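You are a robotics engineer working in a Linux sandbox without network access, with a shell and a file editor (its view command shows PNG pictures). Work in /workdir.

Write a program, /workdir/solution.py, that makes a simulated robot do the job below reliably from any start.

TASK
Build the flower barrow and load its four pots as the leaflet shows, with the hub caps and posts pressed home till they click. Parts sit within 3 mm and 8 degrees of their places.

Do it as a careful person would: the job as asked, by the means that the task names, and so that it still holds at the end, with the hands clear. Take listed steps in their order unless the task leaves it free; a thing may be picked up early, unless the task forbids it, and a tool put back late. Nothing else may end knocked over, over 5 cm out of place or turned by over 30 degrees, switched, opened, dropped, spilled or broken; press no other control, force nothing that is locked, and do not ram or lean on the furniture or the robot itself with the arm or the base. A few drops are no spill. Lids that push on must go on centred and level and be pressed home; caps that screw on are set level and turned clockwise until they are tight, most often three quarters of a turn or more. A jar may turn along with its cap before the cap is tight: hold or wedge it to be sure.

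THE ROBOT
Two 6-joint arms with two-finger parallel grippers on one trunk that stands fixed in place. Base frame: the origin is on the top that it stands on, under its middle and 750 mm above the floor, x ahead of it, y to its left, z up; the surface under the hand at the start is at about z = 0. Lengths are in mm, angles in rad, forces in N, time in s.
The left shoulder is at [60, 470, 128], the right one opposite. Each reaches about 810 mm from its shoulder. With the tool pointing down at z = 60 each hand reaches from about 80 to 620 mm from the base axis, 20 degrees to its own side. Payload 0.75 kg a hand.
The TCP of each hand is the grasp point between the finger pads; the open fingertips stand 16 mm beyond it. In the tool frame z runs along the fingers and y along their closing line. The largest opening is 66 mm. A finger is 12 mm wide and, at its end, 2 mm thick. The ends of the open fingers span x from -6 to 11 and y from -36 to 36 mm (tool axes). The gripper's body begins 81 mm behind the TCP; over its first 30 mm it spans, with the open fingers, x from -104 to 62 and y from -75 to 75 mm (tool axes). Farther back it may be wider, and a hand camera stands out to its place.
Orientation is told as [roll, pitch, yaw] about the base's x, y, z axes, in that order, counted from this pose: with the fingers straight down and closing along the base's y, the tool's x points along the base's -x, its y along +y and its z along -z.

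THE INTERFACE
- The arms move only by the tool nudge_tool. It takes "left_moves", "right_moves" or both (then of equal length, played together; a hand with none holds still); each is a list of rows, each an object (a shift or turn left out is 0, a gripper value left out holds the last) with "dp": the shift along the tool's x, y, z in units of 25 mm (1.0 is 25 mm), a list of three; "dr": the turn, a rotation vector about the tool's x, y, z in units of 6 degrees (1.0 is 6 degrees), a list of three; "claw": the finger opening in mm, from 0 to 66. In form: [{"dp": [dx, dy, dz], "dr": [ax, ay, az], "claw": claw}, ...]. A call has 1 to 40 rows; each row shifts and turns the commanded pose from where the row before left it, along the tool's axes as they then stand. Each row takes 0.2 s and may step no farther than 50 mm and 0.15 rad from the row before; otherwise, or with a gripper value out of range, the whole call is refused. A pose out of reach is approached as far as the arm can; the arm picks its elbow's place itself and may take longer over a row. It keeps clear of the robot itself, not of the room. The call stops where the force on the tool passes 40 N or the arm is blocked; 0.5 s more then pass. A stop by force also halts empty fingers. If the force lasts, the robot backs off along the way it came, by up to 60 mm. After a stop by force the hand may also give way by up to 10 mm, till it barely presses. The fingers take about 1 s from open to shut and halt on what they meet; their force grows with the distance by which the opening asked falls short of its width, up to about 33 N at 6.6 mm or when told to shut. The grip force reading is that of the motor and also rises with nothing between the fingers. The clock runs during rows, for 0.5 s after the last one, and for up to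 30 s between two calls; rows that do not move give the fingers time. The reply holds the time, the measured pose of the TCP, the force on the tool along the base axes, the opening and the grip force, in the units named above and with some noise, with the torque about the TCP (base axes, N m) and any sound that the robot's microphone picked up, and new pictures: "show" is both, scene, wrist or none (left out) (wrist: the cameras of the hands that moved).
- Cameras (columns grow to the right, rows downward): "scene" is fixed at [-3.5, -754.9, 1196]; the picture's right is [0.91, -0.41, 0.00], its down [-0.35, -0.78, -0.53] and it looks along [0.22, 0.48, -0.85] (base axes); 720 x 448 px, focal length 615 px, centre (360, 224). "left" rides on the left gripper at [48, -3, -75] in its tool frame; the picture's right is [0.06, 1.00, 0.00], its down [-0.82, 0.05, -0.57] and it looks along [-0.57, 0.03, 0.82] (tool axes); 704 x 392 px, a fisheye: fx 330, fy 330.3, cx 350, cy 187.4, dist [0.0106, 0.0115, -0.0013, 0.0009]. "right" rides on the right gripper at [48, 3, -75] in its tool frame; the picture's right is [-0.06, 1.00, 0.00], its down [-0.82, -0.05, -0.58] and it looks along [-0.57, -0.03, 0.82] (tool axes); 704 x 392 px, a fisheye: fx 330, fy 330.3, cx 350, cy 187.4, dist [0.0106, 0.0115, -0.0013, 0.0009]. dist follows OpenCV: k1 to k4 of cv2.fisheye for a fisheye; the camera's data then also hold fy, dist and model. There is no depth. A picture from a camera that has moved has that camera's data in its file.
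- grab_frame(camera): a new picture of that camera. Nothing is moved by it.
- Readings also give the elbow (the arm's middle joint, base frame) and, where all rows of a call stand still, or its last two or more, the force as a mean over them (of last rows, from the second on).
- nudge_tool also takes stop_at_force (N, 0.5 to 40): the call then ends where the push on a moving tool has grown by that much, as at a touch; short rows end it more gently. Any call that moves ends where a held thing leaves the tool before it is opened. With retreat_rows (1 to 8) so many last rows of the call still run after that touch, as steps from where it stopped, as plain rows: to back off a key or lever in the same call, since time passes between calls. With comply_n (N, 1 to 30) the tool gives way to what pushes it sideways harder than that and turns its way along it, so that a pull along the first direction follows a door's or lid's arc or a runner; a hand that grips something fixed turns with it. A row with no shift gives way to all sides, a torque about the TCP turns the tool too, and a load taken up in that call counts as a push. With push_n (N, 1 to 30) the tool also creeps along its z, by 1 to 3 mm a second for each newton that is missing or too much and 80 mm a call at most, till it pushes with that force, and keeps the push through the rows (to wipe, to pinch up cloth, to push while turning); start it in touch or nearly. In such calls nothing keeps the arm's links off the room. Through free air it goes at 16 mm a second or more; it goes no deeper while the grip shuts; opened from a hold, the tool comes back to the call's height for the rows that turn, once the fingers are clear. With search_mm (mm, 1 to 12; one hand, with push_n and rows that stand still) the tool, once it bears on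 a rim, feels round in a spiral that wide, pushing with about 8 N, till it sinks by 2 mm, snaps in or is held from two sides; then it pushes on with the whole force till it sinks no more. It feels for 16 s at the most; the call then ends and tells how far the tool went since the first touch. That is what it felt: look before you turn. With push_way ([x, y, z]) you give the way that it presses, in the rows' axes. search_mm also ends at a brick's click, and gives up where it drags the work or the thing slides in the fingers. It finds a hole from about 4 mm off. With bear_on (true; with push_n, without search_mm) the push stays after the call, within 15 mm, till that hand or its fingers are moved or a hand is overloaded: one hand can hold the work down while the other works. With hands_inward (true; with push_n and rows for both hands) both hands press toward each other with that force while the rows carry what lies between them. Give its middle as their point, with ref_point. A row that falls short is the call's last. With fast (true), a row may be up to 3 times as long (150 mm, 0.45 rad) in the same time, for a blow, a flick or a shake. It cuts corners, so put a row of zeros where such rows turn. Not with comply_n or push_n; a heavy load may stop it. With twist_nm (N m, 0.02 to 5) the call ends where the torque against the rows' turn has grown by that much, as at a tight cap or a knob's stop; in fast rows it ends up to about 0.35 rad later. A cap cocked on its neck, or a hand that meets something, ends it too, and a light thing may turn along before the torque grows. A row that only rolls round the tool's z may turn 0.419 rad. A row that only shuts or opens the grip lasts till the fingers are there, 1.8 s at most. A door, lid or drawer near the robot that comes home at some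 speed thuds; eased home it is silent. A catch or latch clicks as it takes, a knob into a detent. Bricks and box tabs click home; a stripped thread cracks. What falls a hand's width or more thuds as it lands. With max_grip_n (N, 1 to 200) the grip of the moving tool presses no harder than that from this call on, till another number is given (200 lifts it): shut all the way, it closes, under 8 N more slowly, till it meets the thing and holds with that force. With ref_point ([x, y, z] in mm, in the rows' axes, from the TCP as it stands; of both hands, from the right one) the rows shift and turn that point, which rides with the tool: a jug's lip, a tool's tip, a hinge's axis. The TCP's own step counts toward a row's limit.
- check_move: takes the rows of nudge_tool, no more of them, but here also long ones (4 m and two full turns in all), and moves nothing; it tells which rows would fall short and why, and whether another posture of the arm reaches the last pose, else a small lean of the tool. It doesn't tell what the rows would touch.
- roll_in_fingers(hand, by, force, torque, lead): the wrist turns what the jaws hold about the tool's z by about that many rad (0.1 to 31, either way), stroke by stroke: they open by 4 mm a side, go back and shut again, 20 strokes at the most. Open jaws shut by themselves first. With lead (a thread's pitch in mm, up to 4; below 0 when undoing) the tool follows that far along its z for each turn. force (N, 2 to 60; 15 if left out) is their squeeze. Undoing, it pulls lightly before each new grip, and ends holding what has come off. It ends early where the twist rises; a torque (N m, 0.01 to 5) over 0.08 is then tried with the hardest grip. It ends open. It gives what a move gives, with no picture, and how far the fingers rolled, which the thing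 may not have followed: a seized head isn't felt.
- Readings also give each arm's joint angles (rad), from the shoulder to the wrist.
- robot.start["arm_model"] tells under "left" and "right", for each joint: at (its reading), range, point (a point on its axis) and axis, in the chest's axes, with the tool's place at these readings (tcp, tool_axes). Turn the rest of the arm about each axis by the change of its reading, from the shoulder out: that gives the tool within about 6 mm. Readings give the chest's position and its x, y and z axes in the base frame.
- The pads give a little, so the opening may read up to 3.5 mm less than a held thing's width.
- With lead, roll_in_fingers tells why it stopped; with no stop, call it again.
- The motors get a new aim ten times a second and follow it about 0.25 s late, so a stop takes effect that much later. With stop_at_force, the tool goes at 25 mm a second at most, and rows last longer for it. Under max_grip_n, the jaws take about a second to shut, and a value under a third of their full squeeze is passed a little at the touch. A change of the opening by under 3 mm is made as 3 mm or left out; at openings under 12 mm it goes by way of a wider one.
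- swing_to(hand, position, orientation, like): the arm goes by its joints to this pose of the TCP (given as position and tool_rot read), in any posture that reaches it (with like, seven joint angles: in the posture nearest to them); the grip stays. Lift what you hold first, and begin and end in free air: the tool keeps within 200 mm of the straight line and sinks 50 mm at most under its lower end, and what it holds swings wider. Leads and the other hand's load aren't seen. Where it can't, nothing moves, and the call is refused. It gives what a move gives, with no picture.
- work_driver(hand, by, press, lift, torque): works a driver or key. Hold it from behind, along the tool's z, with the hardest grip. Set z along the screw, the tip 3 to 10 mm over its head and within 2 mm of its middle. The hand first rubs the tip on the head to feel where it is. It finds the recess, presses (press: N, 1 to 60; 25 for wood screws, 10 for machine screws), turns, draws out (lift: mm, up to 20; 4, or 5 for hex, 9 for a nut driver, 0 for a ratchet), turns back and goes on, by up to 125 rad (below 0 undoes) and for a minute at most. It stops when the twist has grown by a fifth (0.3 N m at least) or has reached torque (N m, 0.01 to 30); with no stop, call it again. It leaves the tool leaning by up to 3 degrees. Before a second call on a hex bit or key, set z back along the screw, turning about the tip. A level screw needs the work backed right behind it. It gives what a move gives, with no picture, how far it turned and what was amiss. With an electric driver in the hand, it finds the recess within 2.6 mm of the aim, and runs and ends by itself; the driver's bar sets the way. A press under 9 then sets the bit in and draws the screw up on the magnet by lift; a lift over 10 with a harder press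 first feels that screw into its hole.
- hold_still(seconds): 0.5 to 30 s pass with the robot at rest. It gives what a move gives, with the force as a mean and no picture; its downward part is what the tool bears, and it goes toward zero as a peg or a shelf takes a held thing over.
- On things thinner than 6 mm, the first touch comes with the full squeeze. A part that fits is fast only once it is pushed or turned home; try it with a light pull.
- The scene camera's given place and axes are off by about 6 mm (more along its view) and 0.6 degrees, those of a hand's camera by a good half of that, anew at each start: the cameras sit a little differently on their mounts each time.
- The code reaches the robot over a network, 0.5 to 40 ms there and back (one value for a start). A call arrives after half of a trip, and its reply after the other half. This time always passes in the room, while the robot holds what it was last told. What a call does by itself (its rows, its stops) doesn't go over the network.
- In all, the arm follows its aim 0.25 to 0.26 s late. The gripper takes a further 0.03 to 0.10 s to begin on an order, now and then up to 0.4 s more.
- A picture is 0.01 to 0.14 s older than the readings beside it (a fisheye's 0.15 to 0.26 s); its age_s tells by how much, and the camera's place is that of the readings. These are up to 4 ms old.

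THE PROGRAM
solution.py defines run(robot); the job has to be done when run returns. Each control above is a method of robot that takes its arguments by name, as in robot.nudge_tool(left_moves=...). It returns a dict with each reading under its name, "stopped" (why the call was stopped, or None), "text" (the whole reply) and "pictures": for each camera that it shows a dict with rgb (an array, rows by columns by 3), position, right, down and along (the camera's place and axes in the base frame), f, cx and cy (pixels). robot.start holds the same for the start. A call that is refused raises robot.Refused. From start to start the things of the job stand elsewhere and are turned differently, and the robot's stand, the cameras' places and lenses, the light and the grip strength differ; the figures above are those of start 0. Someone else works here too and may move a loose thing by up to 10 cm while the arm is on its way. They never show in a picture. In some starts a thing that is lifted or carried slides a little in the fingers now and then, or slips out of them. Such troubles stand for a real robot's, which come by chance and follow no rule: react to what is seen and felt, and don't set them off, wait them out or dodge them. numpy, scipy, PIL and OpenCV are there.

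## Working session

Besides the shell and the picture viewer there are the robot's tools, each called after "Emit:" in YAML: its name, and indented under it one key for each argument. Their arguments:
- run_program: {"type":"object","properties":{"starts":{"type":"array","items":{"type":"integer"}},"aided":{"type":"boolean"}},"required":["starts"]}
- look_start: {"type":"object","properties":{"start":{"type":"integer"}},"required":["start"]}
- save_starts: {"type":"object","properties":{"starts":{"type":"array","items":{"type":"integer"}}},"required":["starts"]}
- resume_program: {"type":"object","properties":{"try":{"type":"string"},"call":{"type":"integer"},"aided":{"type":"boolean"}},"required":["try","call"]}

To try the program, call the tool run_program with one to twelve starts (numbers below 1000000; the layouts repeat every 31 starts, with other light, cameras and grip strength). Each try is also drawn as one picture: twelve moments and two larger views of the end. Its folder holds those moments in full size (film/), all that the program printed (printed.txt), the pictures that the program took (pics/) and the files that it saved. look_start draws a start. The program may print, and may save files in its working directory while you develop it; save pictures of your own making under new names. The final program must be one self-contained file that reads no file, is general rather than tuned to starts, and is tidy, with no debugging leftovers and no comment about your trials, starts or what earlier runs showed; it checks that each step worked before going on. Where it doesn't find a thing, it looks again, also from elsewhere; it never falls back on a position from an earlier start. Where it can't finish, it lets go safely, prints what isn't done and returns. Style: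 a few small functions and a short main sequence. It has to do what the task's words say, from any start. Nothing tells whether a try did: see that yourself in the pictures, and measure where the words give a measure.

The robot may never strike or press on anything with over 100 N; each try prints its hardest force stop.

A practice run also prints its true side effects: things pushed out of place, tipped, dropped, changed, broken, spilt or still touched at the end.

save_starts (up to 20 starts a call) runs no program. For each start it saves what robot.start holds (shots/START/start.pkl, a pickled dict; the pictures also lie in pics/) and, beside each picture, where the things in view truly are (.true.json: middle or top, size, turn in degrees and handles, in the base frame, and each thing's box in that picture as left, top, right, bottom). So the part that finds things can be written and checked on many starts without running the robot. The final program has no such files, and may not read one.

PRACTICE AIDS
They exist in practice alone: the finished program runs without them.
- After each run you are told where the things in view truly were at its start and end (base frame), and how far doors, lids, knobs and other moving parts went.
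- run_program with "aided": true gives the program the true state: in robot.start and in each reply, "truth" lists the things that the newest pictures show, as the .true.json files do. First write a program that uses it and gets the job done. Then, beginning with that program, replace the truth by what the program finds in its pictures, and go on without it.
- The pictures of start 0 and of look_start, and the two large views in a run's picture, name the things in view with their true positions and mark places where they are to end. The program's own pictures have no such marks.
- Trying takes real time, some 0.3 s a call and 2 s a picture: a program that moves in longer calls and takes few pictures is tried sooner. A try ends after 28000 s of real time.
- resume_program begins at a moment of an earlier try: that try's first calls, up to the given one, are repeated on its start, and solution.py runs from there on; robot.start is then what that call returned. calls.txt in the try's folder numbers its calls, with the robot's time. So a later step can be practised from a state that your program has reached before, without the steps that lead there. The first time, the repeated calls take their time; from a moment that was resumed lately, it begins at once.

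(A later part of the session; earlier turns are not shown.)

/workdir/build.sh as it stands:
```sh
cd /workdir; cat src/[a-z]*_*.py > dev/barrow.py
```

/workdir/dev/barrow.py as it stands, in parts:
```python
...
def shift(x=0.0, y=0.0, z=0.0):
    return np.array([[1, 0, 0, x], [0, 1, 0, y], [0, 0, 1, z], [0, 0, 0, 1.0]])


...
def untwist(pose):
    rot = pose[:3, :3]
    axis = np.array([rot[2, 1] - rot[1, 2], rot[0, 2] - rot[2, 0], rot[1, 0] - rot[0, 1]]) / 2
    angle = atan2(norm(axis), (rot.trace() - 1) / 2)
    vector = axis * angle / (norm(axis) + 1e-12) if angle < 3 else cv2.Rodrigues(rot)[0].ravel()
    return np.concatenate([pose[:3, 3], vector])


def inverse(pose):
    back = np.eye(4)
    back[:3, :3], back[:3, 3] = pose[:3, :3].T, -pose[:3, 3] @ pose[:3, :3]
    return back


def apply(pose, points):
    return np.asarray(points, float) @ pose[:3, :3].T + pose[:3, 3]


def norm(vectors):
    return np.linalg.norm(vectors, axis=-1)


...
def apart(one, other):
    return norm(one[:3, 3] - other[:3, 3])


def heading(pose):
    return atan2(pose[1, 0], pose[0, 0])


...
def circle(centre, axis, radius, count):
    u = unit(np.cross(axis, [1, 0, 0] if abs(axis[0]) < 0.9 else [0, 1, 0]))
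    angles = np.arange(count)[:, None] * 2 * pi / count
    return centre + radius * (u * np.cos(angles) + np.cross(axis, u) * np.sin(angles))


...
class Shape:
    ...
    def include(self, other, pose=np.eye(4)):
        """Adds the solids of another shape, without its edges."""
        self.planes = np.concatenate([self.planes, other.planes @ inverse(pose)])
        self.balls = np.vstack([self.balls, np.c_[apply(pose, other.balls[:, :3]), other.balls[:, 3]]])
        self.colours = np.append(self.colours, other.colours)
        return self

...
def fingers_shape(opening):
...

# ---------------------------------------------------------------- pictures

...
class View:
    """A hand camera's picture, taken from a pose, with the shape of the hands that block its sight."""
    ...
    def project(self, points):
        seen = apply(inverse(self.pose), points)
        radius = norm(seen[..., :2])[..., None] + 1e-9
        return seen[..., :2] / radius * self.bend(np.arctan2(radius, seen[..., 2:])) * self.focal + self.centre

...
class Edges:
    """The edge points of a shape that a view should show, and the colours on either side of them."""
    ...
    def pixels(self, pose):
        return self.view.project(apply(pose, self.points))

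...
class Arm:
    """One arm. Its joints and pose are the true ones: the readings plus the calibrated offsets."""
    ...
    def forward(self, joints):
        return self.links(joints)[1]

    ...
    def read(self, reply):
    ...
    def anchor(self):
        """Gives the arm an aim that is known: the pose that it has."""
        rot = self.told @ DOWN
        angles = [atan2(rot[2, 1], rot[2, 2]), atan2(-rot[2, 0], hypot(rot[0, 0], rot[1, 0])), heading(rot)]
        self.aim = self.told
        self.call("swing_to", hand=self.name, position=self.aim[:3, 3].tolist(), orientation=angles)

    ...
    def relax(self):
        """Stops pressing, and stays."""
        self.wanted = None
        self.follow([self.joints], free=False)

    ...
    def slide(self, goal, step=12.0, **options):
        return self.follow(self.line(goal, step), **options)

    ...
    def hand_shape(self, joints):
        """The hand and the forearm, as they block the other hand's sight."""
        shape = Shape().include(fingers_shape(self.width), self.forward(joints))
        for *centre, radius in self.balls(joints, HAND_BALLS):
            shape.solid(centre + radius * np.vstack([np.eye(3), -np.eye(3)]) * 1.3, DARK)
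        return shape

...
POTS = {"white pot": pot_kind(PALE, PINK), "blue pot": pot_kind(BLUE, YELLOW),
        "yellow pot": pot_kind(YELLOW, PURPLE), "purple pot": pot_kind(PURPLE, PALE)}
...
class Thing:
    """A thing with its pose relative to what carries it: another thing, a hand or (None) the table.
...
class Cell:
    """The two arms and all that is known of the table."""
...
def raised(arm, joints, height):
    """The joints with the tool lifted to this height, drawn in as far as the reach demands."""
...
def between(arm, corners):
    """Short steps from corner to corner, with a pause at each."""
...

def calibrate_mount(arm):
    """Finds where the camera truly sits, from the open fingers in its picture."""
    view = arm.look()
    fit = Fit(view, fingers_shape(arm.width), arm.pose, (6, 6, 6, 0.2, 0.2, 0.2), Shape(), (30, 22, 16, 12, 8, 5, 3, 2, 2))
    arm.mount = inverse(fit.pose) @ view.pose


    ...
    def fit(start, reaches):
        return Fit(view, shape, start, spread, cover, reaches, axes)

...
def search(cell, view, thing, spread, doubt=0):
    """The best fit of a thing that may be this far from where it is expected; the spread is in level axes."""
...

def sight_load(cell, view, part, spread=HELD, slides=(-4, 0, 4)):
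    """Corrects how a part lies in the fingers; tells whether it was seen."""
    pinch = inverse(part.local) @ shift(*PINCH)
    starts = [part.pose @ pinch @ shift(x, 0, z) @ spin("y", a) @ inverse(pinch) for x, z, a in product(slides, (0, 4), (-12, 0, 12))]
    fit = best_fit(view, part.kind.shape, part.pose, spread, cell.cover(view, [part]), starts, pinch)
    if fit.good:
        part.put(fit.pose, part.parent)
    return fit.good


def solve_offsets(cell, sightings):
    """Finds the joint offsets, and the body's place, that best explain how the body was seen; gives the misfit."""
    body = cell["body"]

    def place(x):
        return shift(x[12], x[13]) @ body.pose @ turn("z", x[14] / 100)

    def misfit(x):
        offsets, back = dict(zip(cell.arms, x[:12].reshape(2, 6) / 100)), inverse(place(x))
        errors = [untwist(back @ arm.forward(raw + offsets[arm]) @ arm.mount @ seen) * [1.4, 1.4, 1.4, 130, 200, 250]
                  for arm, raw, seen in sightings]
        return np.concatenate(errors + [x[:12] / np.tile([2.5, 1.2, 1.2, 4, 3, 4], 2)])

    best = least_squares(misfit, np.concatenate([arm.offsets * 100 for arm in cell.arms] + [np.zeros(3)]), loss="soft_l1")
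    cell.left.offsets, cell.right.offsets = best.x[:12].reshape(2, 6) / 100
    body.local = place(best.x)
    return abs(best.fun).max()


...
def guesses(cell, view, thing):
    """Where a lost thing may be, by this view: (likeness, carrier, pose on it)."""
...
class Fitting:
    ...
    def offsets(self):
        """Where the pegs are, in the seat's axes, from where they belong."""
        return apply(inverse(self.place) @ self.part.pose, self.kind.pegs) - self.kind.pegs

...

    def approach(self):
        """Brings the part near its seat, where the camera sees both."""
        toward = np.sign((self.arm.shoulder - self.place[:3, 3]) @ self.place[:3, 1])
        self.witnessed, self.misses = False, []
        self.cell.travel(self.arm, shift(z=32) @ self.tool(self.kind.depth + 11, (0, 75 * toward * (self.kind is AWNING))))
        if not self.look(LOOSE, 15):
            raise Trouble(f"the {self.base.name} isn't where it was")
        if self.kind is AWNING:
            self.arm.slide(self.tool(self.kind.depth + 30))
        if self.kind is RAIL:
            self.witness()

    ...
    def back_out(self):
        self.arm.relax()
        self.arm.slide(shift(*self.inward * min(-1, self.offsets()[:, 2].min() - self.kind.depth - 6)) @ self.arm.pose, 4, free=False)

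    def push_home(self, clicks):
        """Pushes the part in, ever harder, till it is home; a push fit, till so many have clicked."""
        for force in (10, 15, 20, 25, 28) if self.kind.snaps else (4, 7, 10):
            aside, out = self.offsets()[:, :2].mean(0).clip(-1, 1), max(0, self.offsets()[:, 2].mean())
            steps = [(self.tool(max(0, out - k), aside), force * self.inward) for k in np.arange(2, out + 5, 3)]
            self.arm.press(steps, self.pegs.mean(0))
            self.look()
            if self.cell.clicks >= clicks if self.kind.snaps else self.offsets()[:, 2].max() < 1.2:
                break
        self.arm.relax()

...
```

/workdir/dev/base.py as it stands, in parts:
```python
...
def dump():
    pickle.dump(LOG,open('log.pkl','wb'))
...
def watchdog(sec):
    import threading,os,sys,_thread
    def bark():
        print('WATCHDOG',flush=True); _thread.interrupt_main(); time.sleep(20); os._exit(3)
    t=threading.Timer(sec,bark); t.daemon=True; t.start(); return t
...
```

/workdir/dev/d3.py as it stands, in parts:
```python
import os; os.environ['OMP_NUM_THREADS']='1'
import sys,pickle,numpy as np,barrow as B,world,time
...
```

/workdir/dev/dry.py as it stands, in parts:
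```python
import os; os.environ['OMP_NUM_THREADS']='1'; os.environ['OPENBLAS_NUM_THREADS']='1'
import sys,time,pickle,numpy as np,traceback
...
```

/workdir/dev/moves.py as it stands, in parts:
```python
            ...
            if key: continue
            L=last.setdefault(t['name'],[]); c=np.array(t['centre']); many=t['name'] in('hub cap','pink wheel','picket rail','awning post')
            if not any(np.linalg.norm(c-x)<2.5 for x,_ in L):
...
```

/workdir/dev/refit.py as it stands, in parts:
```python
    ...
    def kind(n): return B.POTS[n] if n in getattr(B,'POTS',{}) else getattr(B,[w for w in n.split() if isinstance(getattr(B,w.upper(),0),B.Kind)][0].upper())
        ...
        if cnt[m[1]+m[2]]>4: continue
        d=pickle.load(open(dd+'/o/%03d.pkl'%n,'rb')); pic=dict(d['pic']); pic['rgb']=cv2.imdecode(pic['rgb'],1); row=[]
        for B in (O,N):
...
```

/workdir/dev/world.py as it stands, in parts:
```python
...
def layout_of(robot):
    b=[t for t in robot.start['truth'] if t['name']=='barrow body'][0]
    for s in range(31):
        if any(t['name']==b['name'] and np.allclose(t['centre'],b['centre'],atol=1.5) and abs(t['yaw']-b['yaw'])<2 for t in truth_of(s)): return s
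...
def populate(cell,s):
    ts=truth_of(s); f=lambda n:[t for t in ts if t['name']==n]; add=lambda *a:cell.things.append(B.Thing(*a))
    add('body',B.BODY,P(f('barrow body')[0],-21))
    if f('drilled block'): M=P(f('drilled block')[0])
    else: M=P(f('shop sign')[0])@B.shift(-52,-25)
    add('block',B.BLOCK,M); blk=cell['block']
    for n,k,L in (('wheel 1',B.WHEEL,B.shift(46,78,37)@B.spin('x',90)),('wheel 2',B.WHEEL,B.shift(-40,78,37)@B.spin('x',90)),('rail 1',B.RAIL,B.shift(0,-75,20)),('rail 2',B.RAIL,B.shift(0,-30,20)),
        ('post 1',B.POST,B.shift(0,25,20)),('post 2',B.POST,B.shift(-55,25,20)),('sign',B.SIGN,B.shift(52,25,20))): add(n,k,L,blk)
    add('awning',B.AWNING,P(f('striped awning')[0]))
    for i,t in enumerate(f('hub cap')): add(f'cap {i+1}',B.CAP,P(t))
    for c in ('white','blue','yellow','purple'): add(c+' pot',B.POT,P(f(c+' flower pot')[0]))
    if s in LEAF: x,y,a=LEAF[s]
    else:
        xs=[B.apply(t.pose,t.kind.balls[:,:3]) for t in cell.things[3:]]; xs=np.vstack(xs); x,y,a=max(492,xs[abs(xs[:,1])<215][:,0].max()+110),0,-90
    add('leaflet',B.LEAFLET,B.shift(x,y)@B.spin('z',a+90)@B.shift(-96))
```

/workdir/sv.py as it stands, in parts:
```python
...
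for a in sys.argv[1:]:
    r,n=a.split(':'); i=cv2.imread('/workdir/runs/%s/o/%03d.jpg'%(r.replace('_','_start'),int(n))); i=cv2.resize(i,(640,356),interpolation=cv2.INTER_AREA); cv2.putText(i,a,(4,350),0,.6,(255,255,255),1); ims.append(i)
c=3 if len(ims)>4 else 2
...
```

```bash
cd /workdir && python - <<'E'
def sub(f,a,b,n=1):
    s=open(f).read(); assert a in s,(f,a); open(f,'w').write(s.replace(a,b,n))
sub('src/i_main.py','''        arm.relax()
        arm.slide(shift(z=40) @ arm.pose, free=False)
        arm.anchor()
''','''        higher = raised(arm, arm.joints, arm.pose[2, 3] + 45)
        if higher is not None and arm.pose[2, 3] < 250:
            arm.relax()
            arm.follow(between(arm, [arm.joints, higher]), free=False)
        arm.anchor()
''')
E
cat > dev/wrap.py <<'E'
"""dev harness: tracing, overlays, truth comparison, state dumps"""
import os; os.environ['OMP_NUM_THREADS']='1'; os.environ['OPENBLAS_NUM_THREADS']='1'
import sys,time,pickle,traceback,json,numpy as np,cv2
import barrow as B
from base import watchdog
np.set_printoptions(precision=1,suppress=True,linewidth=200)
class S: calls=0; t=0; depth=0; truth=[]; n=0; cell=None; f=None; t0=time.time(); view=None; last={}; quiet=0; troubles=[]; done=[]; pecks=[]
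def log(*a):
    if S.f is None: S.f=open('log.txt','a'); os.makedirs('o',exist_ok=True)
    print('%4d %6.1f '%(S.calls,S.t)+'  '*S.depth+' '.join(str(x) for x in a),file=S.f,flush=True)
class Proxy:
    def __init__(s,r): s.r=r; s.start=r.start; s.Refused=r.Refused
    def __getattr__(s,n):
        if n.startswith('__') or n=='r': raise AttributeError(n)
        f=getattr(s.r,n)
        def call(**k):
            if S.calls>S.limit: raise KeyboardInterrupt('call limit')
            o=f(**k); S.calls+=1; S.t=o.get('t',S.t); S.last=o
            if o.get('pictures'): S.truth=o.get('truth') or []
            extra=[l for l in o['text'].split('\n') if not l.startswith(('left_','right_','t:','chest','left joints','right joints'))]
            if o.get('stopped') or any(w in o['text'].lower() for w in ('click','sound','thud','short','heard')): log('!!',o.get('stopped'),'|'.join(extra)[:400])
            return o
        return call
    def __getstate__(s): return {}
CENTRE={id(B.BODY):((21,0,27),'barrow body'),id(B.BLOCK):((0,0,10),'drilled block'),id(B.WHEEL):((0,0,0),'pink wheel'),id(B.CAP):((0,0,8),'hub cap'),id(B.LEAFLET):((96,0,132),'leaflet'),
 id(B.RAIL):((0,0,8.2),'picket rail'),id(B.POST):((0,0,54),'awning post'),id(B.AWNING):((0,0,11.5),'striped awning'),id(B.SIGN):((0,0,7.5),'shop sign')}
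for n,k in B.POTS.items(): CENTRE[id(k)]=((0,0,25),n.replace(' ',' flower '))
def true_of(t):
    if id(t.kind) not in CENTRE: return None
    c,n=CENTRE[id(t.kind)]; p=B.apply(t.pose,c); c=[x for x in S.truth if n in x['name']]
    if not c: return None
    x=min(c,key=lambda x:B.norm(np.array(x['centre'])-p)); return p,x
def cmp(t):
    r=true_of(t)
    if r is None: return ''
    p,x=r; m=180 if t.kind is not B.BODY else 360
    return ' [est-true %s yaw %.1f tilt %.1f/%s]'%(p-x['centre'],(np.degrees(B.heading(t.pose))-x['yaw']-90*(t.kind is B.LEAFLET)+m/2)%m-m/2,np.degrees(np.arccos(np.clip(t.pose[2,2],-1,1))),x.get('tilt'))
def six(P): v=B.untwist(P); return np.r_[v[:3],np.degrees(v[3:])]
def nm(a):
    if isinstance(a,(B.Thing,B.Arm,B.Job)): return a.name
    if isinstance(a,np.ndarray) and a.shape==(4,4): return str(a[:3,3])
    if isinstance(a,(int,float,str)): return str(a)[:12]
    if isinstance(a,list) and a and isinstance(a[0],B.Thing): return ','.join(t.name for t in a)
    return ''
def trace(name,after=None,owner=B):
    if not hasattr(owner,name): return
    f=getattr(owner,name)
    def g(*a,**k):
        log(name,*[x for x in map(nm,a) if x]); S.depth+=1
        try:
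            r=f(*a,**k)
            if after: after(r,*a)
            return r
        except B.Trouble as e:
            if not hasattr(e,'logged'): e.logged=1; log('TROUBLE',e); S.troubles.append('%d:%s'%(S.calls,str(e)[4:60]))
            raise
        finally: S.depth-=1
    setattr(owner,name,g)
def draw(view,shape,pose,cover,col):
    if not hasattr(view,'img'): return
    try: e=B.Edges(view,shape,pose,cover)
    except Exception: return
    for p in e.pixels(pose): cv2.circle(view.img,(int((p[0]*2+.5)*8),int((p[1]*2+.5)*8)),8,col,-1,cv2.LINE_AA,3)
    cv2.imwrite('o/%03d.jpg'%view.n,view.img,[cv2.IMWRITE_JPEG_QUALITY,85])
def dumpcell():
    c=S.cell; pn=lambda p:getattr(p,'name',None)
    return dict(things=[(t.name,t.local,pn(t.parent)) for t in c.things],more=[(t.lost,[(pn(p),l) for p,l in t.homes]) for t in c.things],
        arms=[{k:v for k,v in a.__dict__.items() if k not in('robot','view','mate')} for a in c.arms],extra={k:v for k,v in c.__dict__.items() if k not in('things','arms','left','right','robot')})
def kind_of(n): return B.POTS[n] if n in B.POTS else B.UNSEEN if n=='unknown' else getattr(B,[w for w in n.split() if isinstance(getattr(B,w.upper(),0),B.Kind)][0].upper())
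def loadcell(c,d):
    c.things=[B.Thing(n,kind_of(n),L) for n,L,p in d['things']]
    P=lambda p:c.left if p=='left' else c.right if p=='right' else c[p] if p else None
    for t,(n,L,p) in zip(c.things,d['things']): t.parent=P(p)
    for t,(lost,homes) in zip(c.things,d.get('more',[])): t.lost=lost; t.homes=[(P(p),l) for p,l in homes]
    for a,x in zip(c.arms,d['arms']): a.__dict__.update(x)
    c.__dict__.update(d.get('extra',{}))
def force(arm): return np.array(S.last.get(arm.name+'_force',(0,0,0)))
def install(limit=2500):
    S.limit=limit
    _V=B.View.__init__
    def V(s,picture,*a): _V(s,picture,*a); s.picture=picture
    B.View.__init__=V
    _look=B.Arm.look
    def look(s,*a,**k):
        v=_look(s,*a,**k); S.n+=1; v.n=S.n; S.view=v; v.truth=S.truth
        v.img=cv2.resize(v.picture['rgb'][...,::-1],None,fx=2,fy=2,interpolation=cv2.INTER_CUBIC)
        log('LOOK #%d'%v.n,s.name); cv2.imwrite('o/%03d.jpg'%v.n,v.img,[cv2.IMWRITE_JPEG_QUALITY,85])
        pic=dict(v.picture); pic['rgb']=cv2.imencode('.png',pic['rgb'])[1]
        pickle.dump(dict(pic=pic,pose=v.pose,arm=s.name,cell=dumpcell(),truth=S.truth,call=S.calls),open('o/%03d.pkl'%v.n,'wb')); return v
    B.Arm.look=look
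    _follow=B.Arm.follow
    def follow(s,path,*a,**k):
        try: return _follow(s,path,*a,**k)
        finally:
            g=getattr(s,'goal',None); G=g[0] if g else s.forward(path[-1]); log('move',s.name[0],len(path),'to',B.apply(G,B.PINCH),'err',B.apply(s.pose,B.PINCH)-B.apply(G,B.PINCH),'rot',six(B.inverse(G)@s.pose)[3:],'F',force(s),'w',s.width,'push %s'%g[1] if g else '')
    B.Arm.follow=follow
    _claw=B.Arm.set_claw
    def claw(s,w,**k): _claw(s,w,**k); log('claw',s.name[0],w,'->',s.width,'F',force(s))
    B.Arm.set_claw=claw
    def sighted(f):
        def g(cell,view,thing,*a,**k):
            before=thing.pose; r=f(cell,view,thing,*a,**k)
            if S.quiet: return r
            P=S.fit.pose
            log(f.__name__,thing.name,'q %.2f n %d'%(S.fit.quality,S.fit.count),'moved',six(B.inverse(before)@P),cmp(B.Thing('',thing.kind,P)))
            draw(view,thing.kind.shape,P,cell.cover(view,[thing]),(0,255,255) if thing.parent in cell.arms else (0,0,255)); return r
        return g
    for n in ('search','sight_load'): setattr(B,n,sighted(getattr(B,n)))
    _bf=B.best_fit
    def bf(*a,**k): S.fit=_bf(*a,**k); return S.fit
    B.best_fit=bf
    _detect=B.detect
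    def detect(cell,views,t):
        S.quiet=1
        try: _detect(cell,views,t)
        finally: S.quiet=0
        keep=S.truth; S.truth=[x for v in views for x in v.truth]
        log('detect',t.name,'LOST' if t.lost else '%s on %s'%(t.pose[:3,3],nm(t.parent)),cmp(t)); S.truth=keep
    B.detect=detect
    _press=B.Arm.press
    def press(s,steps,*a):
        s.goal=steps[-1]
        try: _press(s,steps,*a)
        finally: s.goal=None
        if S.fitting and S.fitting.arm is s and S.fitting.part.parent is s: log('   offsets',*S.fitting.offsets())
    B.Arm.press=press; S.fitting=None
    def after(n):
        def g(r,s,*a):
            S.fitting=s; log('->',n,r,'offsets',*s.offsets())
            if n=='peck': S.pecks.append(s.part.name[0]+'-+'[int(r)])
        return g
    for n in ('peck','push_home','look','witness','approach','insert'): trace(n,after(n),B.Fitting)
    for n in TRACED: trace(n)
    trace('seated',lambda r,cell,job,*a:log('-> seated',r))
    trace('calibrate_mount',lambda r,arm:log('mount',six(B.inverse(B.Arm(arm.robot,arm.name).mount)@arm.mount)))
    trace('solve_offsets',lambda r,cell,*a:log('misfit %.1f'%r,cell.left.offsets*1000,cell.right.offsets*1000,cmp(cell['body'])))
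    trace('do_job',lambda r,cell,j:S.done.append(j.name)); _job=B.do_job
    def job(cell,j,*a):
        pickle.dump(dict(cell=dumpcell(),call=S.calls),open('state_%d.pkl'%S.calls,'wb'))
        log('=== JOB',j.name,'real %.0fs cpu %.0fs'%(time.time()-S.t0,time.process_time())); return _job(cell,j,*a)
    B.do_job=job
    _cell=B.Cell.__init__
    def cell(s,r): _cell(s,r); S.cell=s
    B.Cell.__init__=cell
TRACED='calibrate_joints take_hold withdraw make_room make_way carry set_down steady survey recover hand_over look_at inspect'.split()
def guarded(robot,f,sec=3000,limit=2500):
    watchdog(sec); install(limit)
    try: f(Proxy(robot)); res='END'
    except BaseException as e: res='EXC '+repr(e)[:200]; log(traceback.format_exc())
    print(res,'| jobs',len(S.done),S.done[-1:],'calls',S.calls,'looks',S.n,'t %.0f real %.0f cpu %.0f'%(S.t,time.time()-S.t0,time.process_time()))
    print('pecks',''.join(S.pecks)); print('troubles',S.troubles[:8])
E
cat > dev/pk.py <<'E'
import pickle,glob,cv2,numpy as np
import barrow as B, wrap
class R: pass
_start=pickle.load(open('/workdir/shots/0/start.pkl','rb'))
def newcell():
    r=R(); r.start=_start; return B.Cell(r)
def viewof(arm,pic,pose=None):
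    hands=arm.mate.hand_shape(arm.mate.joints).include(B.fingers_shape(arm.width),arm.pose)
    v=B.View(pic,arm.pose@arm.mount if pose is None else pose,hands); v.picture=pic; return v
def load(f):
    d=pickle.load(open(f,'rb')); pic=dict(d['pic']); pic['rgb']=cv2.imdecode(pic['rgb'],1)
    cell=newcell(); wrap.loadcell(cell,d['cell'])
    arm=cell.left if d['arm']=='left' else cell.right
    view=viewof(arm,pic); view.truth=wrap.S.truth=d['truth']
    for a in cell.arms: a.view=view
    return cell,arm,view,d
def path(run,start,n): return '/workdir/runs/%s_start%s/o/%03d.pkl'%(run,start,n)
def survey_views(run,s,ns,calibrated=True):
    good=load(path(run,s,21))[0]; out=[]
    for n in ns:
        cell,arm,view,d=load(path(run,s,n))
        if calibrated:
            for a,g in zip(cell.arms,good.arms): a.offsets=g.offsets
        v=viewof(arm,view.picture); v.truth=d['truth']; out.append(v)
    return out
def show(view,items,crop=None,scale=2):
    img=cv2.resize(view.picture['rgb'][...,::-1],None,fx=scale,fy=scale,interpolation=cv2.INTER_CUBIC)
    for shape,pose,cover,col in items:
        for p in B.Edges(view,shape,pose,cover).pixels(pose): cv2.circle(img,(int(((p[0]+.5)*scale-.5)*8),int(((p[1]+.5)*scale-.5)*8)),8,col,-1,cv2.LINE_AA,3)
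    return img if crop is None else img[crop[1]*scale:crop[3]*scale,crop[0]*scale:crop[2]*scale]
E
cat > dev/det.py <<'E'
from pk import *
import sys,time
np.set_printoptions(precision=0,suppress=True)
for s in [int(a) for a in sys.argv[1:]] or (0,4,6,7,8,10,11,14,16,19,21,29):
    t0=time.time(); row=[]
    cell=newcell(); t=cell['body']
    for i,v in enumerate(survey_views('011',s,range(3,9),False)):
        B.detect(cell,[v],t); wrap.S.truth=v.truth
        if not t.lost: row.append('raw#%d'%i+wrap.cmp(t)); break
    views=survey_views('011',s,range(3,9)); cell=newcell(); wrap.S.truth=[x for v in views for x in v.truth]
    for n in B.ON_TABLE:
        t=cell[n]; B.detect(cell,views,t); r=wrap.true_of(t)
        row.append(n[:3]+(' LOST' if t.lost else ' ?' if r is None else ' %s'%(r[0]-r[1]['centre'])+('' if t.kind.spins is B.ROUND else wrap.cmp(t).split('yaw')[1].split('tilt')[0])))
    print(s,'%.0fs'%(time.time()-t0),' | '.join(row).replace('. ',' ').replace('.]',']').replace('-0','0').replace('  ',' '),flush=True)
E
sh build.sh; cd dev; (python det.py 0 4 6 7 8 10 > /tmp/a.txt 2>&1 &  python det.py 11 14 16 19 21 29 > /tmp/b.txt 2>&1; wait); cat /tmp/a.txt /tmp/b.txt
```

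```text
0 34s raw#0 [est-true [18 14 1] yaw 0.5 tilt 1.6/0] | bod [ 4 -2 0] 0.3 | blo [ 4 -4 1] 0.0 | awn [ 3 -2 0] 0.0 | lea [ 7 -10 -1] 1.8 | whi LOST | blu [ 3 2 0] | yel [ 3 2 0] | pur [ 4 -5 0] | cap [ 1 -1 0] | cap [ 4 -1 0]
4 33s raw#1 [est-true [-30 16 -1] yaw 179.2 tilt 1.1/0] | bod [-46  9  1] 179.4 | blo [-2 0 1] 0.2 | awn [-8 -1 0] 0.0 | lea ? | whi [-11 -8  0] | blu [-6 -4 0] | yel [-7 -2 0] | pur [-6 -2 0] | cap [-6 -1 -1] | cap [-7 1 0]
6 34s raw#3 [est-true [-4 -2 -1] yaw 1.4 tilt 0.2/0] | bod [-2 4 0] 0.6 | blo [-3 4 3] 0.0 | awn [ 1 0 -1] 0.3 | lea ? | whi LOST | blu [0 5 -1] | yel LOST | pur [-1 0 0] | cap [0 3 0] | cap [-3 3 0]
7 33s raw#0 [est-true [ -1 -10  2] yaw 0.7 tilt 0.7/0] | bod [-1 0 0] 0.3 | blo [ 0 -1 1] 0.4 | awn [-2 1 0] 0.1 | lea LOST | whi [-4 -2 0] | blu [0 1 -1] | yel [-2 -4 0] | pur LOST | cap [-2 1 0] | cap [-3 1 0]
8 34s raw#0 [est-true [14 10 1] yaw -2.2 tilt 1.2/0] | bod [ 4 -6 1] 0.3 | blo [ 8 -7 -1] 0.3 | awn [-2 -4 0] 0.5 | lea [10 -2 -1] 0.8 | whi LOST | blu [ 3 -6 -1] | yel [ 2 -10 0] | pur [ 1 1 0] | cap [ 4 -5 0] | cap [0 -8 0]
10 37s raw#1 [est-true [-25  1 -3] yaw -175.2 tilt 0.9/0] | bod [-41 11  0] -179.4 | blo [-6 0 2] 0.5 | awn [0 4 0] 0.2 | lea [-3 26 -1] -1.6 | whi [ 0 -8 0] | blu [0 -6 0] | yel [ 1 -1 0] | pur [ 1 2 0] | cap [-2 2 0] | cap [-4 -6 0]
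11 35s raw#0 [est-true [-9 15 5] yaw -1.2 tilt 2.4/0] | bod [-4 -2 0] 0.2 | blo [-3 -2 -2] 0.1 | awn [-4 -1 -1] 0.4 | lea LOST | whi LOST | blu [-4 -2 -1] | yel LOST | pur [-4 -3 0] | cap [-4 1 0] | cap [-3 -1 -1]
14 36s raw#0 [est-true [ 7 -7 -3] yaw 2.7 tilt 2.3/0] | bod [1 2 0] 0.2 | blo [ 1 1 -1] 0.9 | awn [ 1 2 0] 0.0 | lea LOST | whi LOST | blu [-1 2 -1] | yel [ 0 3 -1] | pur [ 0 2 0] | cap [ 2 2 0] | cap [ 4 -1 0]
16 34s raw#1 [est-true [ 3 -11  3] yaw 0.7 tilt 0.8/0] | bod [-3 0 1] 0.4 | blo [-3 1 0] 0.0 | awn [-2 0 0] 0.2 | lea LOST | whi LOST | blu [-2 1 0] | yel [-3 -3 0] | pur [-4 -5 0] | cap [-1 10 1] | cap [-4 -1 1]
19 34s raw#0 [est-true [27 2 1] yaw -177.5 tilt 0.8/0] | bod [-3 1 0] 0.6 | blo [-5 3 -2] 0.3 | awn [-6 0 0] 0.4 | lea LOST | whi [-8 -2 0] | blu [-5 1 0] | yel [ -3 -16 -5] | pur [-6 0 0] | cap [-4 3 -1] | cap [-3 1 -1]
21 34s raw#0 [est-true [-17 -2  2] yaw 1.6 tilt 2.0/0] | bod [-2 1 0] 0.4 | blo [0 3 0] 0.3 | awn [-2 -1 0] 0.3 | lea LOST | whi [-2 1 0] | blu [-1 0 0] | yel [-2 -1 -1] | pur [-11 -1 -5] | cap [-3 4 0] | cap [ 1 1 0]
29 36s raw#0 [est-true [14 2 0] yaw -3.3 tilt 0.1/0] | bod [7 2 1] 0.5 | blo [ 6 1 -1] 0.0 | awn [ 4 -1 0] 0.2 | lea [ 0 10 -1] -2.9 | whi [ 6 -1 0] | blu [ 5 -1 -2] | yel LOST | pur [ 3 0 -1] | cap [ 4 -1 0] | cap [ 5 -1 0]
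```

```bash
cd /workdir/dev && cat > det2.py <<'E'
from pk import *
import sys,time
np.set_printoptions(precision=0,suppress=True)
name=sys.argv[1]; ims=[]
for s in [int(a) for a in sys.argv[2:]]:
    views=survey_views('011',s,range(3,9)); cell=load(path('011',s,9))[0]; wrap.S.truth=[x for v in views for x in v.truth]
    t=cell[name]; T=t.pose.copy(); t.homes=[]; best=None
    for i,v in enumerate(views):
        t.lost=True
        for score,t.parent,t.local in B.guesses(cell,v,t):
            t.lost=False; d0=B.apart(t.pose,T); f=B.search(cell,v,t,B.ROUGH)
            if d0<60 or f.quality>.4: print(s,i,'like %.2f d0 %.0f d %.0f yaw %.0f tilt %.0f q %.2f n %d dist %.0f'%(score,d0,B.apart(f.pose,T),np.degrees(B.heading(B.inverse(T)@f.pose)),np.degrees(np.arccos(f.pose[2,2])),f.quality,f.count,B.apart(v.pose,T)))
            if d0<25 and (best is None or score>best[0]):
                c=np.clip(v.project(T[:3,3]+[0,0,20]).astype(int),45,[659,347]); best=(score,np.vstack([show(v,it,(c[0]-45,c[1]-45,c[0]+45,c[1]+45),4) for it in ([],[(t.kind.shape,f.pose,cell.cover(v,[t]),(0,0,255))])]))
    if best: ims.append(best[1])
if ims: cv2.imwrite('/workdir/v/a.png',np.hstack(ims))
E
python det2.py body 4 10; python det2.py 'white pot' 0 6 8 11 14
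```

```text
4 0 like 0.29 d0 32 d 37 yaw -178 tilt 0 q 0.13 n 12 dist 524
4 0 like 0.29 d0 41 d 47 yaw -164 tilt 0 q 0.05 n 6 dist 524
4 1 like 0.91 d0 6 d 6 yaw 179 tilt 0 q 0.77 n 267 dist 434
4 1 like 0.90 d0 4 d 6 yaw 179 tilt 0 q 0.77 n 269 dist 434
4 1 like 0.90 d0 13 d 6 yaw 179 tilt 0 q 0.77 n 267 dist 434
4 2 like 0.92 d0 11 d 5 yaw 179 tilt 0 q 0.80 n 303 dist 436
4 2 like 0.90 d0 4 d 5 yaw 179 tilt 0 q 0.80 n 302 dist 436
4 2 like 0.90 d0 5 d 5 yaw -1 tilt 0 q 0.91 n 354 dist 436
4 3 like 0.78 d0 26 d 15 yaw -166 tilt 1 q 0.19 n 59 dist 686
4 3 like 0.78 d0 12 d 7 yaw 179 tilt 0 q 0.64 n 170 dist 686
4 3 like 0.77 d0 28 d 16 yaw -170 tilt 1 q 0.22 n 72 dist 686
4 5 like 0.88 d0 6 d 5 yaw 179 tilt 0 q 0.67 n 293 dist 443
4 5 like 0.87 d0 9 d 5 yaw -1 tilt 0 q 0.85 n 357 dist 443
4 5 like 0.87 d0 4 d 5 yaw 179 tilt 0 q 0.67 n 284 dist 443
10 0 like 0.55 d0 9 d 4 yaw 1 tilt 0 q 0.70 n 129 dist 499
10 0 like 0.54 d0 10 d 4 yaw 1 tilt 0 q 0.67 n 118 dist 499
10 0 like 0.53 d0 14 d 4 yaw 1 tilt 0 q 0.67 n 134 dist 499
10 1 like 0.94 d0 7 d 1 yaw -179 tilt 0 q 0.82 n 318 dist 451
10 1 like 0.93 d0 5 d 1 yaw -179 tilt 0 q 0.82 n 316 dist 451
10 1 like 0.93 d0 2 d 1 yaw -179 tilt 0 q 0.82 n 317 dist 451
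10 2 like 0.89 d0 7 d 2 yaw -179 tilt 0 q 0.74 n 239 dist 499
10 2 like 0.88 d0 9 d 1 yaw 0 tilt 0 q 0.86 n 286 dist 499
10 2 like 0.87 d0 2 d 2 yaw 0 tilt 0 q 0.86 n 273 dist 499
10 4 like 0.70 d0 15 d 19 yaw 6 tilt 0 q 0.27 n 81 dist 502
10 4 like 0.70 d0 18 d 16 yaw 16 tilt 1 q 0.24 n 75 dist 502
10 4 like 0.69 d0 16 d 17 yaw 11 tilt 0 q 0.23 n 72 dist 502
0 0 like 0.26 d0 312 d 305 yaw 18 tilt 0 q 0.88 n 7 dist 726
0 1 like 0.67 d0 6 d 8 yaw -48 tilt 0 q 0.41 n 25 dist 513
0 1 like 0.61 d0 7 d 8 yaw 95 tilt 0 q 0.48 n 30 dist 513
0 1 like 0.61 d0 6 d 8 yaw 21 tilt 0 q 0.43 n 26 dist 513
0 1 like 0.76 d0 38 d 43 yaw 9 tilt 71 q 0.19 n 11 dist 513
0 1 like 0.75 d0 38 d 44 yaw 103 tilt 71 q 0.17 n 11 dist 513
0 1 like 0.75 d0 39 d 45 yaw 96 tilt 71 q 0.15 n 9 dist 513
0 5 like 0.71 d0 8 d 11 yaw -36 tilt 0 q 0.51 n 26 dist 687
0 5 like 0.70 d0 8 d 10 yaw -90 tilt 0 q 0.54 n 27 dist 687
0 5 like 0.60 d0 8 d 11 yaw 5 tilt 0 q 0.53 n 28 dist 687
0 5 like 0.71 d0 39 d 43 yaw 101 tilt 71 q 0.28 n 15 dist 687
0 5 like 0.70 d0 40 d 43 yaw 108 tilt 71 q 0.33 n 16 dist 687
0 5 like 0.69 d0 37 d 37 yaw 96 tilt 71 q 0.30 n 18 dist 687
6 4 like 0.75 d0 2 d 4 yaw -110 tilt 0 q 0.46 n 37 dist 383
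6 4 like 0.75 d0 3 d 4 yaw 127 tilt 0 q 0.47 n 37 dist 383
6 4 like 0.72 d0 2 d 3 yaw -34 tilt 0 q 0.48 n 31 dist 383
6 4 like 0.77 d0 41 d 40 yaw 11 tilt 71 q 0.17 n 13 dist 383
6 4 like 0.77 d0 41 d 40 yaw 20 tilt 71 q 0.15 n 11 dist 383
6 4 like 0.75 d0 44 d 49 yaw 104 tilt 71 q 0.16 n 13 dist 383
8 1 like 0.78 d0 3 d 4 yaw 162 tilt 0 q 0.35 n 20 dist 456
8 1 like 0.75 d0 2 d 6 yaw -166 tilt 0 q 0.30 n 18 dist 456
8 1 like 0.75 d0 3 d 6 yaw -58 tilt 0 q 0.29 n 18 dist 456
8 1 like 0.86 d0 41 d 40 yaw 71 tilt 71 q 0.19 n 13 dist 456
8 1 like 0.82 d0 39 d 39 yaw 59 tilt 71 q 0.20 n 14 dist 456
8 1 like 0.81 d0 41 d 41 yaw 81 tilt 71 q 0.20 n 13 dist 456
8 4 like 0.76 d0 2 d 4 yaw 101 tilt 0 q 0.29 n 18 dist 455
8 4 like 0.75 d0 2 d 5 yaw -38 tilt 0 q 0.28 n 17 dist 455
8 4 like 0.73 d0 2 d 5 yaw -177 tilt 0 q 0.25 n 15 dist 455
8 4 like 0.74 d0 41 d 40 yaw -13 tilt 71 q 0.15 n 11 dist 455
8 4 like 0.73 d0 44 d 47 yaw 131 tilt 71 q 0.21 n 15 dist 455
8 4 like 0.72 d0 45 d 47 yaw -127 tilt 71 q 0.21 n 14 dist 455
11 2 like 0.84 d0 3 d 3 yaw -63 tilt 0 q 0.31 n 17 dist 428
11 2 like 0.76 d0 3 d 2 yaw 124 tilt 0 q 0.40 n 20 dist 428
11 2 like 0.74 d0 4 d 4 yaw -93 tilt 0 q 0.35 n 19 dist 428
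11 2 like 0.77 d0 45 d 46 yaw 26 tilt 71 q 0.19 n 13 dist 428
11 2 like 0.74 d0 37 d 39 yaw 108 tilt 71 q 0.19 n 9 dist 428
11 2 like 0.74 d0 42 d 44 yaw 80 tilt 71 q 0.20 n 13 dist 428
11 3 like 0.78 d0 5 d 6 yaw 158 tilt 0 q 0.46 n 17 dist 493
11 3 like 0.78 d0 4 d 6 yaw 108 tilt 0 q 0.46 n 19 dist 493
11 3 like 0.77 d0 3 d 6 yaw 20 tilt 0 q 0.39 n 17 dist 493
11 3 like 0.78 d0 46 d 46 yaw 59 tilt 71 q 0.16 n 9 dist 493
11 3 like 0.76 d0 46 d 44 yaw 50 tilt 71 q 0.15 n 7 dist 493
11 3 like 0.76 d0 47 d 48 yaw 77 tilt 71 q 0.17 n 10 dist 493
14 0 like 0.88 d0 3 d 4 yaw 174 tilt 0 q 0.42 n 28 dist 389
14 0 like 0.87 d0 3 d 4 yaw -1 tilt 0 q 0.48 n 34 dist 389
14 0 like 0.84 d0 3 d 4 yaw -68 tilt 0 q 0.49 n 35 dist 389
14 0 like 0.89 d0 45 d 46 yaw 37 tilt 71 q 0.19 n 15 dist 389
14 0 like 0.86 d0 45 d 47 yaw 54 tilt 71 q 0.14 n 11 dist 389
14 0 like 0.85 d0 46 d 46 yaw 35 tilt 71 q 0.25 n 21 dist 389
14 1 like 0.63 d0 1 d 3 yaw 4 tilt 0 q 0.44 n 27 dist 506
14 1 like 0.61 d0 1 d 3 yaw 103 tilt 0 q 0.41 n 28 dist 506
14 1 like 0.59 d0 1 d 3 yaw 71 tilt 0 q 0.44 n 29 dist 506
14 1 like 0.71 d0 40 d 41 yaw 118 tilt 71 q 0.33 n 16 dist 506
14 1 like 0.69 d0 41 d 40 yaw 108 tilt 71 q 0.21 n 11 dist 506
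14 1 like 0.68 d0 43 d 42 yaw 131 tilt 71 q 0.40 n 18 dist 506
14 3 like 0.46 d0 54 d 50 yaw -64 tilt 71 q 0.29 n 9 dist 711
14 4 like 0.72 d0 4 d 6 yaw -111 tilt 0 q 0.38 n 23 dist 549
14 4 like 0.69 d0 5 d 6 yaw -141 tilt 0 q 0.42 n 28 dist 549
14 4 like 0.69 d0 5 d 4 yaw 164 tilt 0 q 0.48 n 30 dist 549
14 4 like 0.65 d0 41 d 41 yaw -170 tilt 71 q 0.20 n 13 dist 549
14 4 like 0.64 d0 40 d 41 yaw -155 tilt 71 q 0.23 n 16 dist 549
14 4 like 0.64 d0 41 d 47 yaw 160 tilt 71 q 0.34 n 20 dist 549
```

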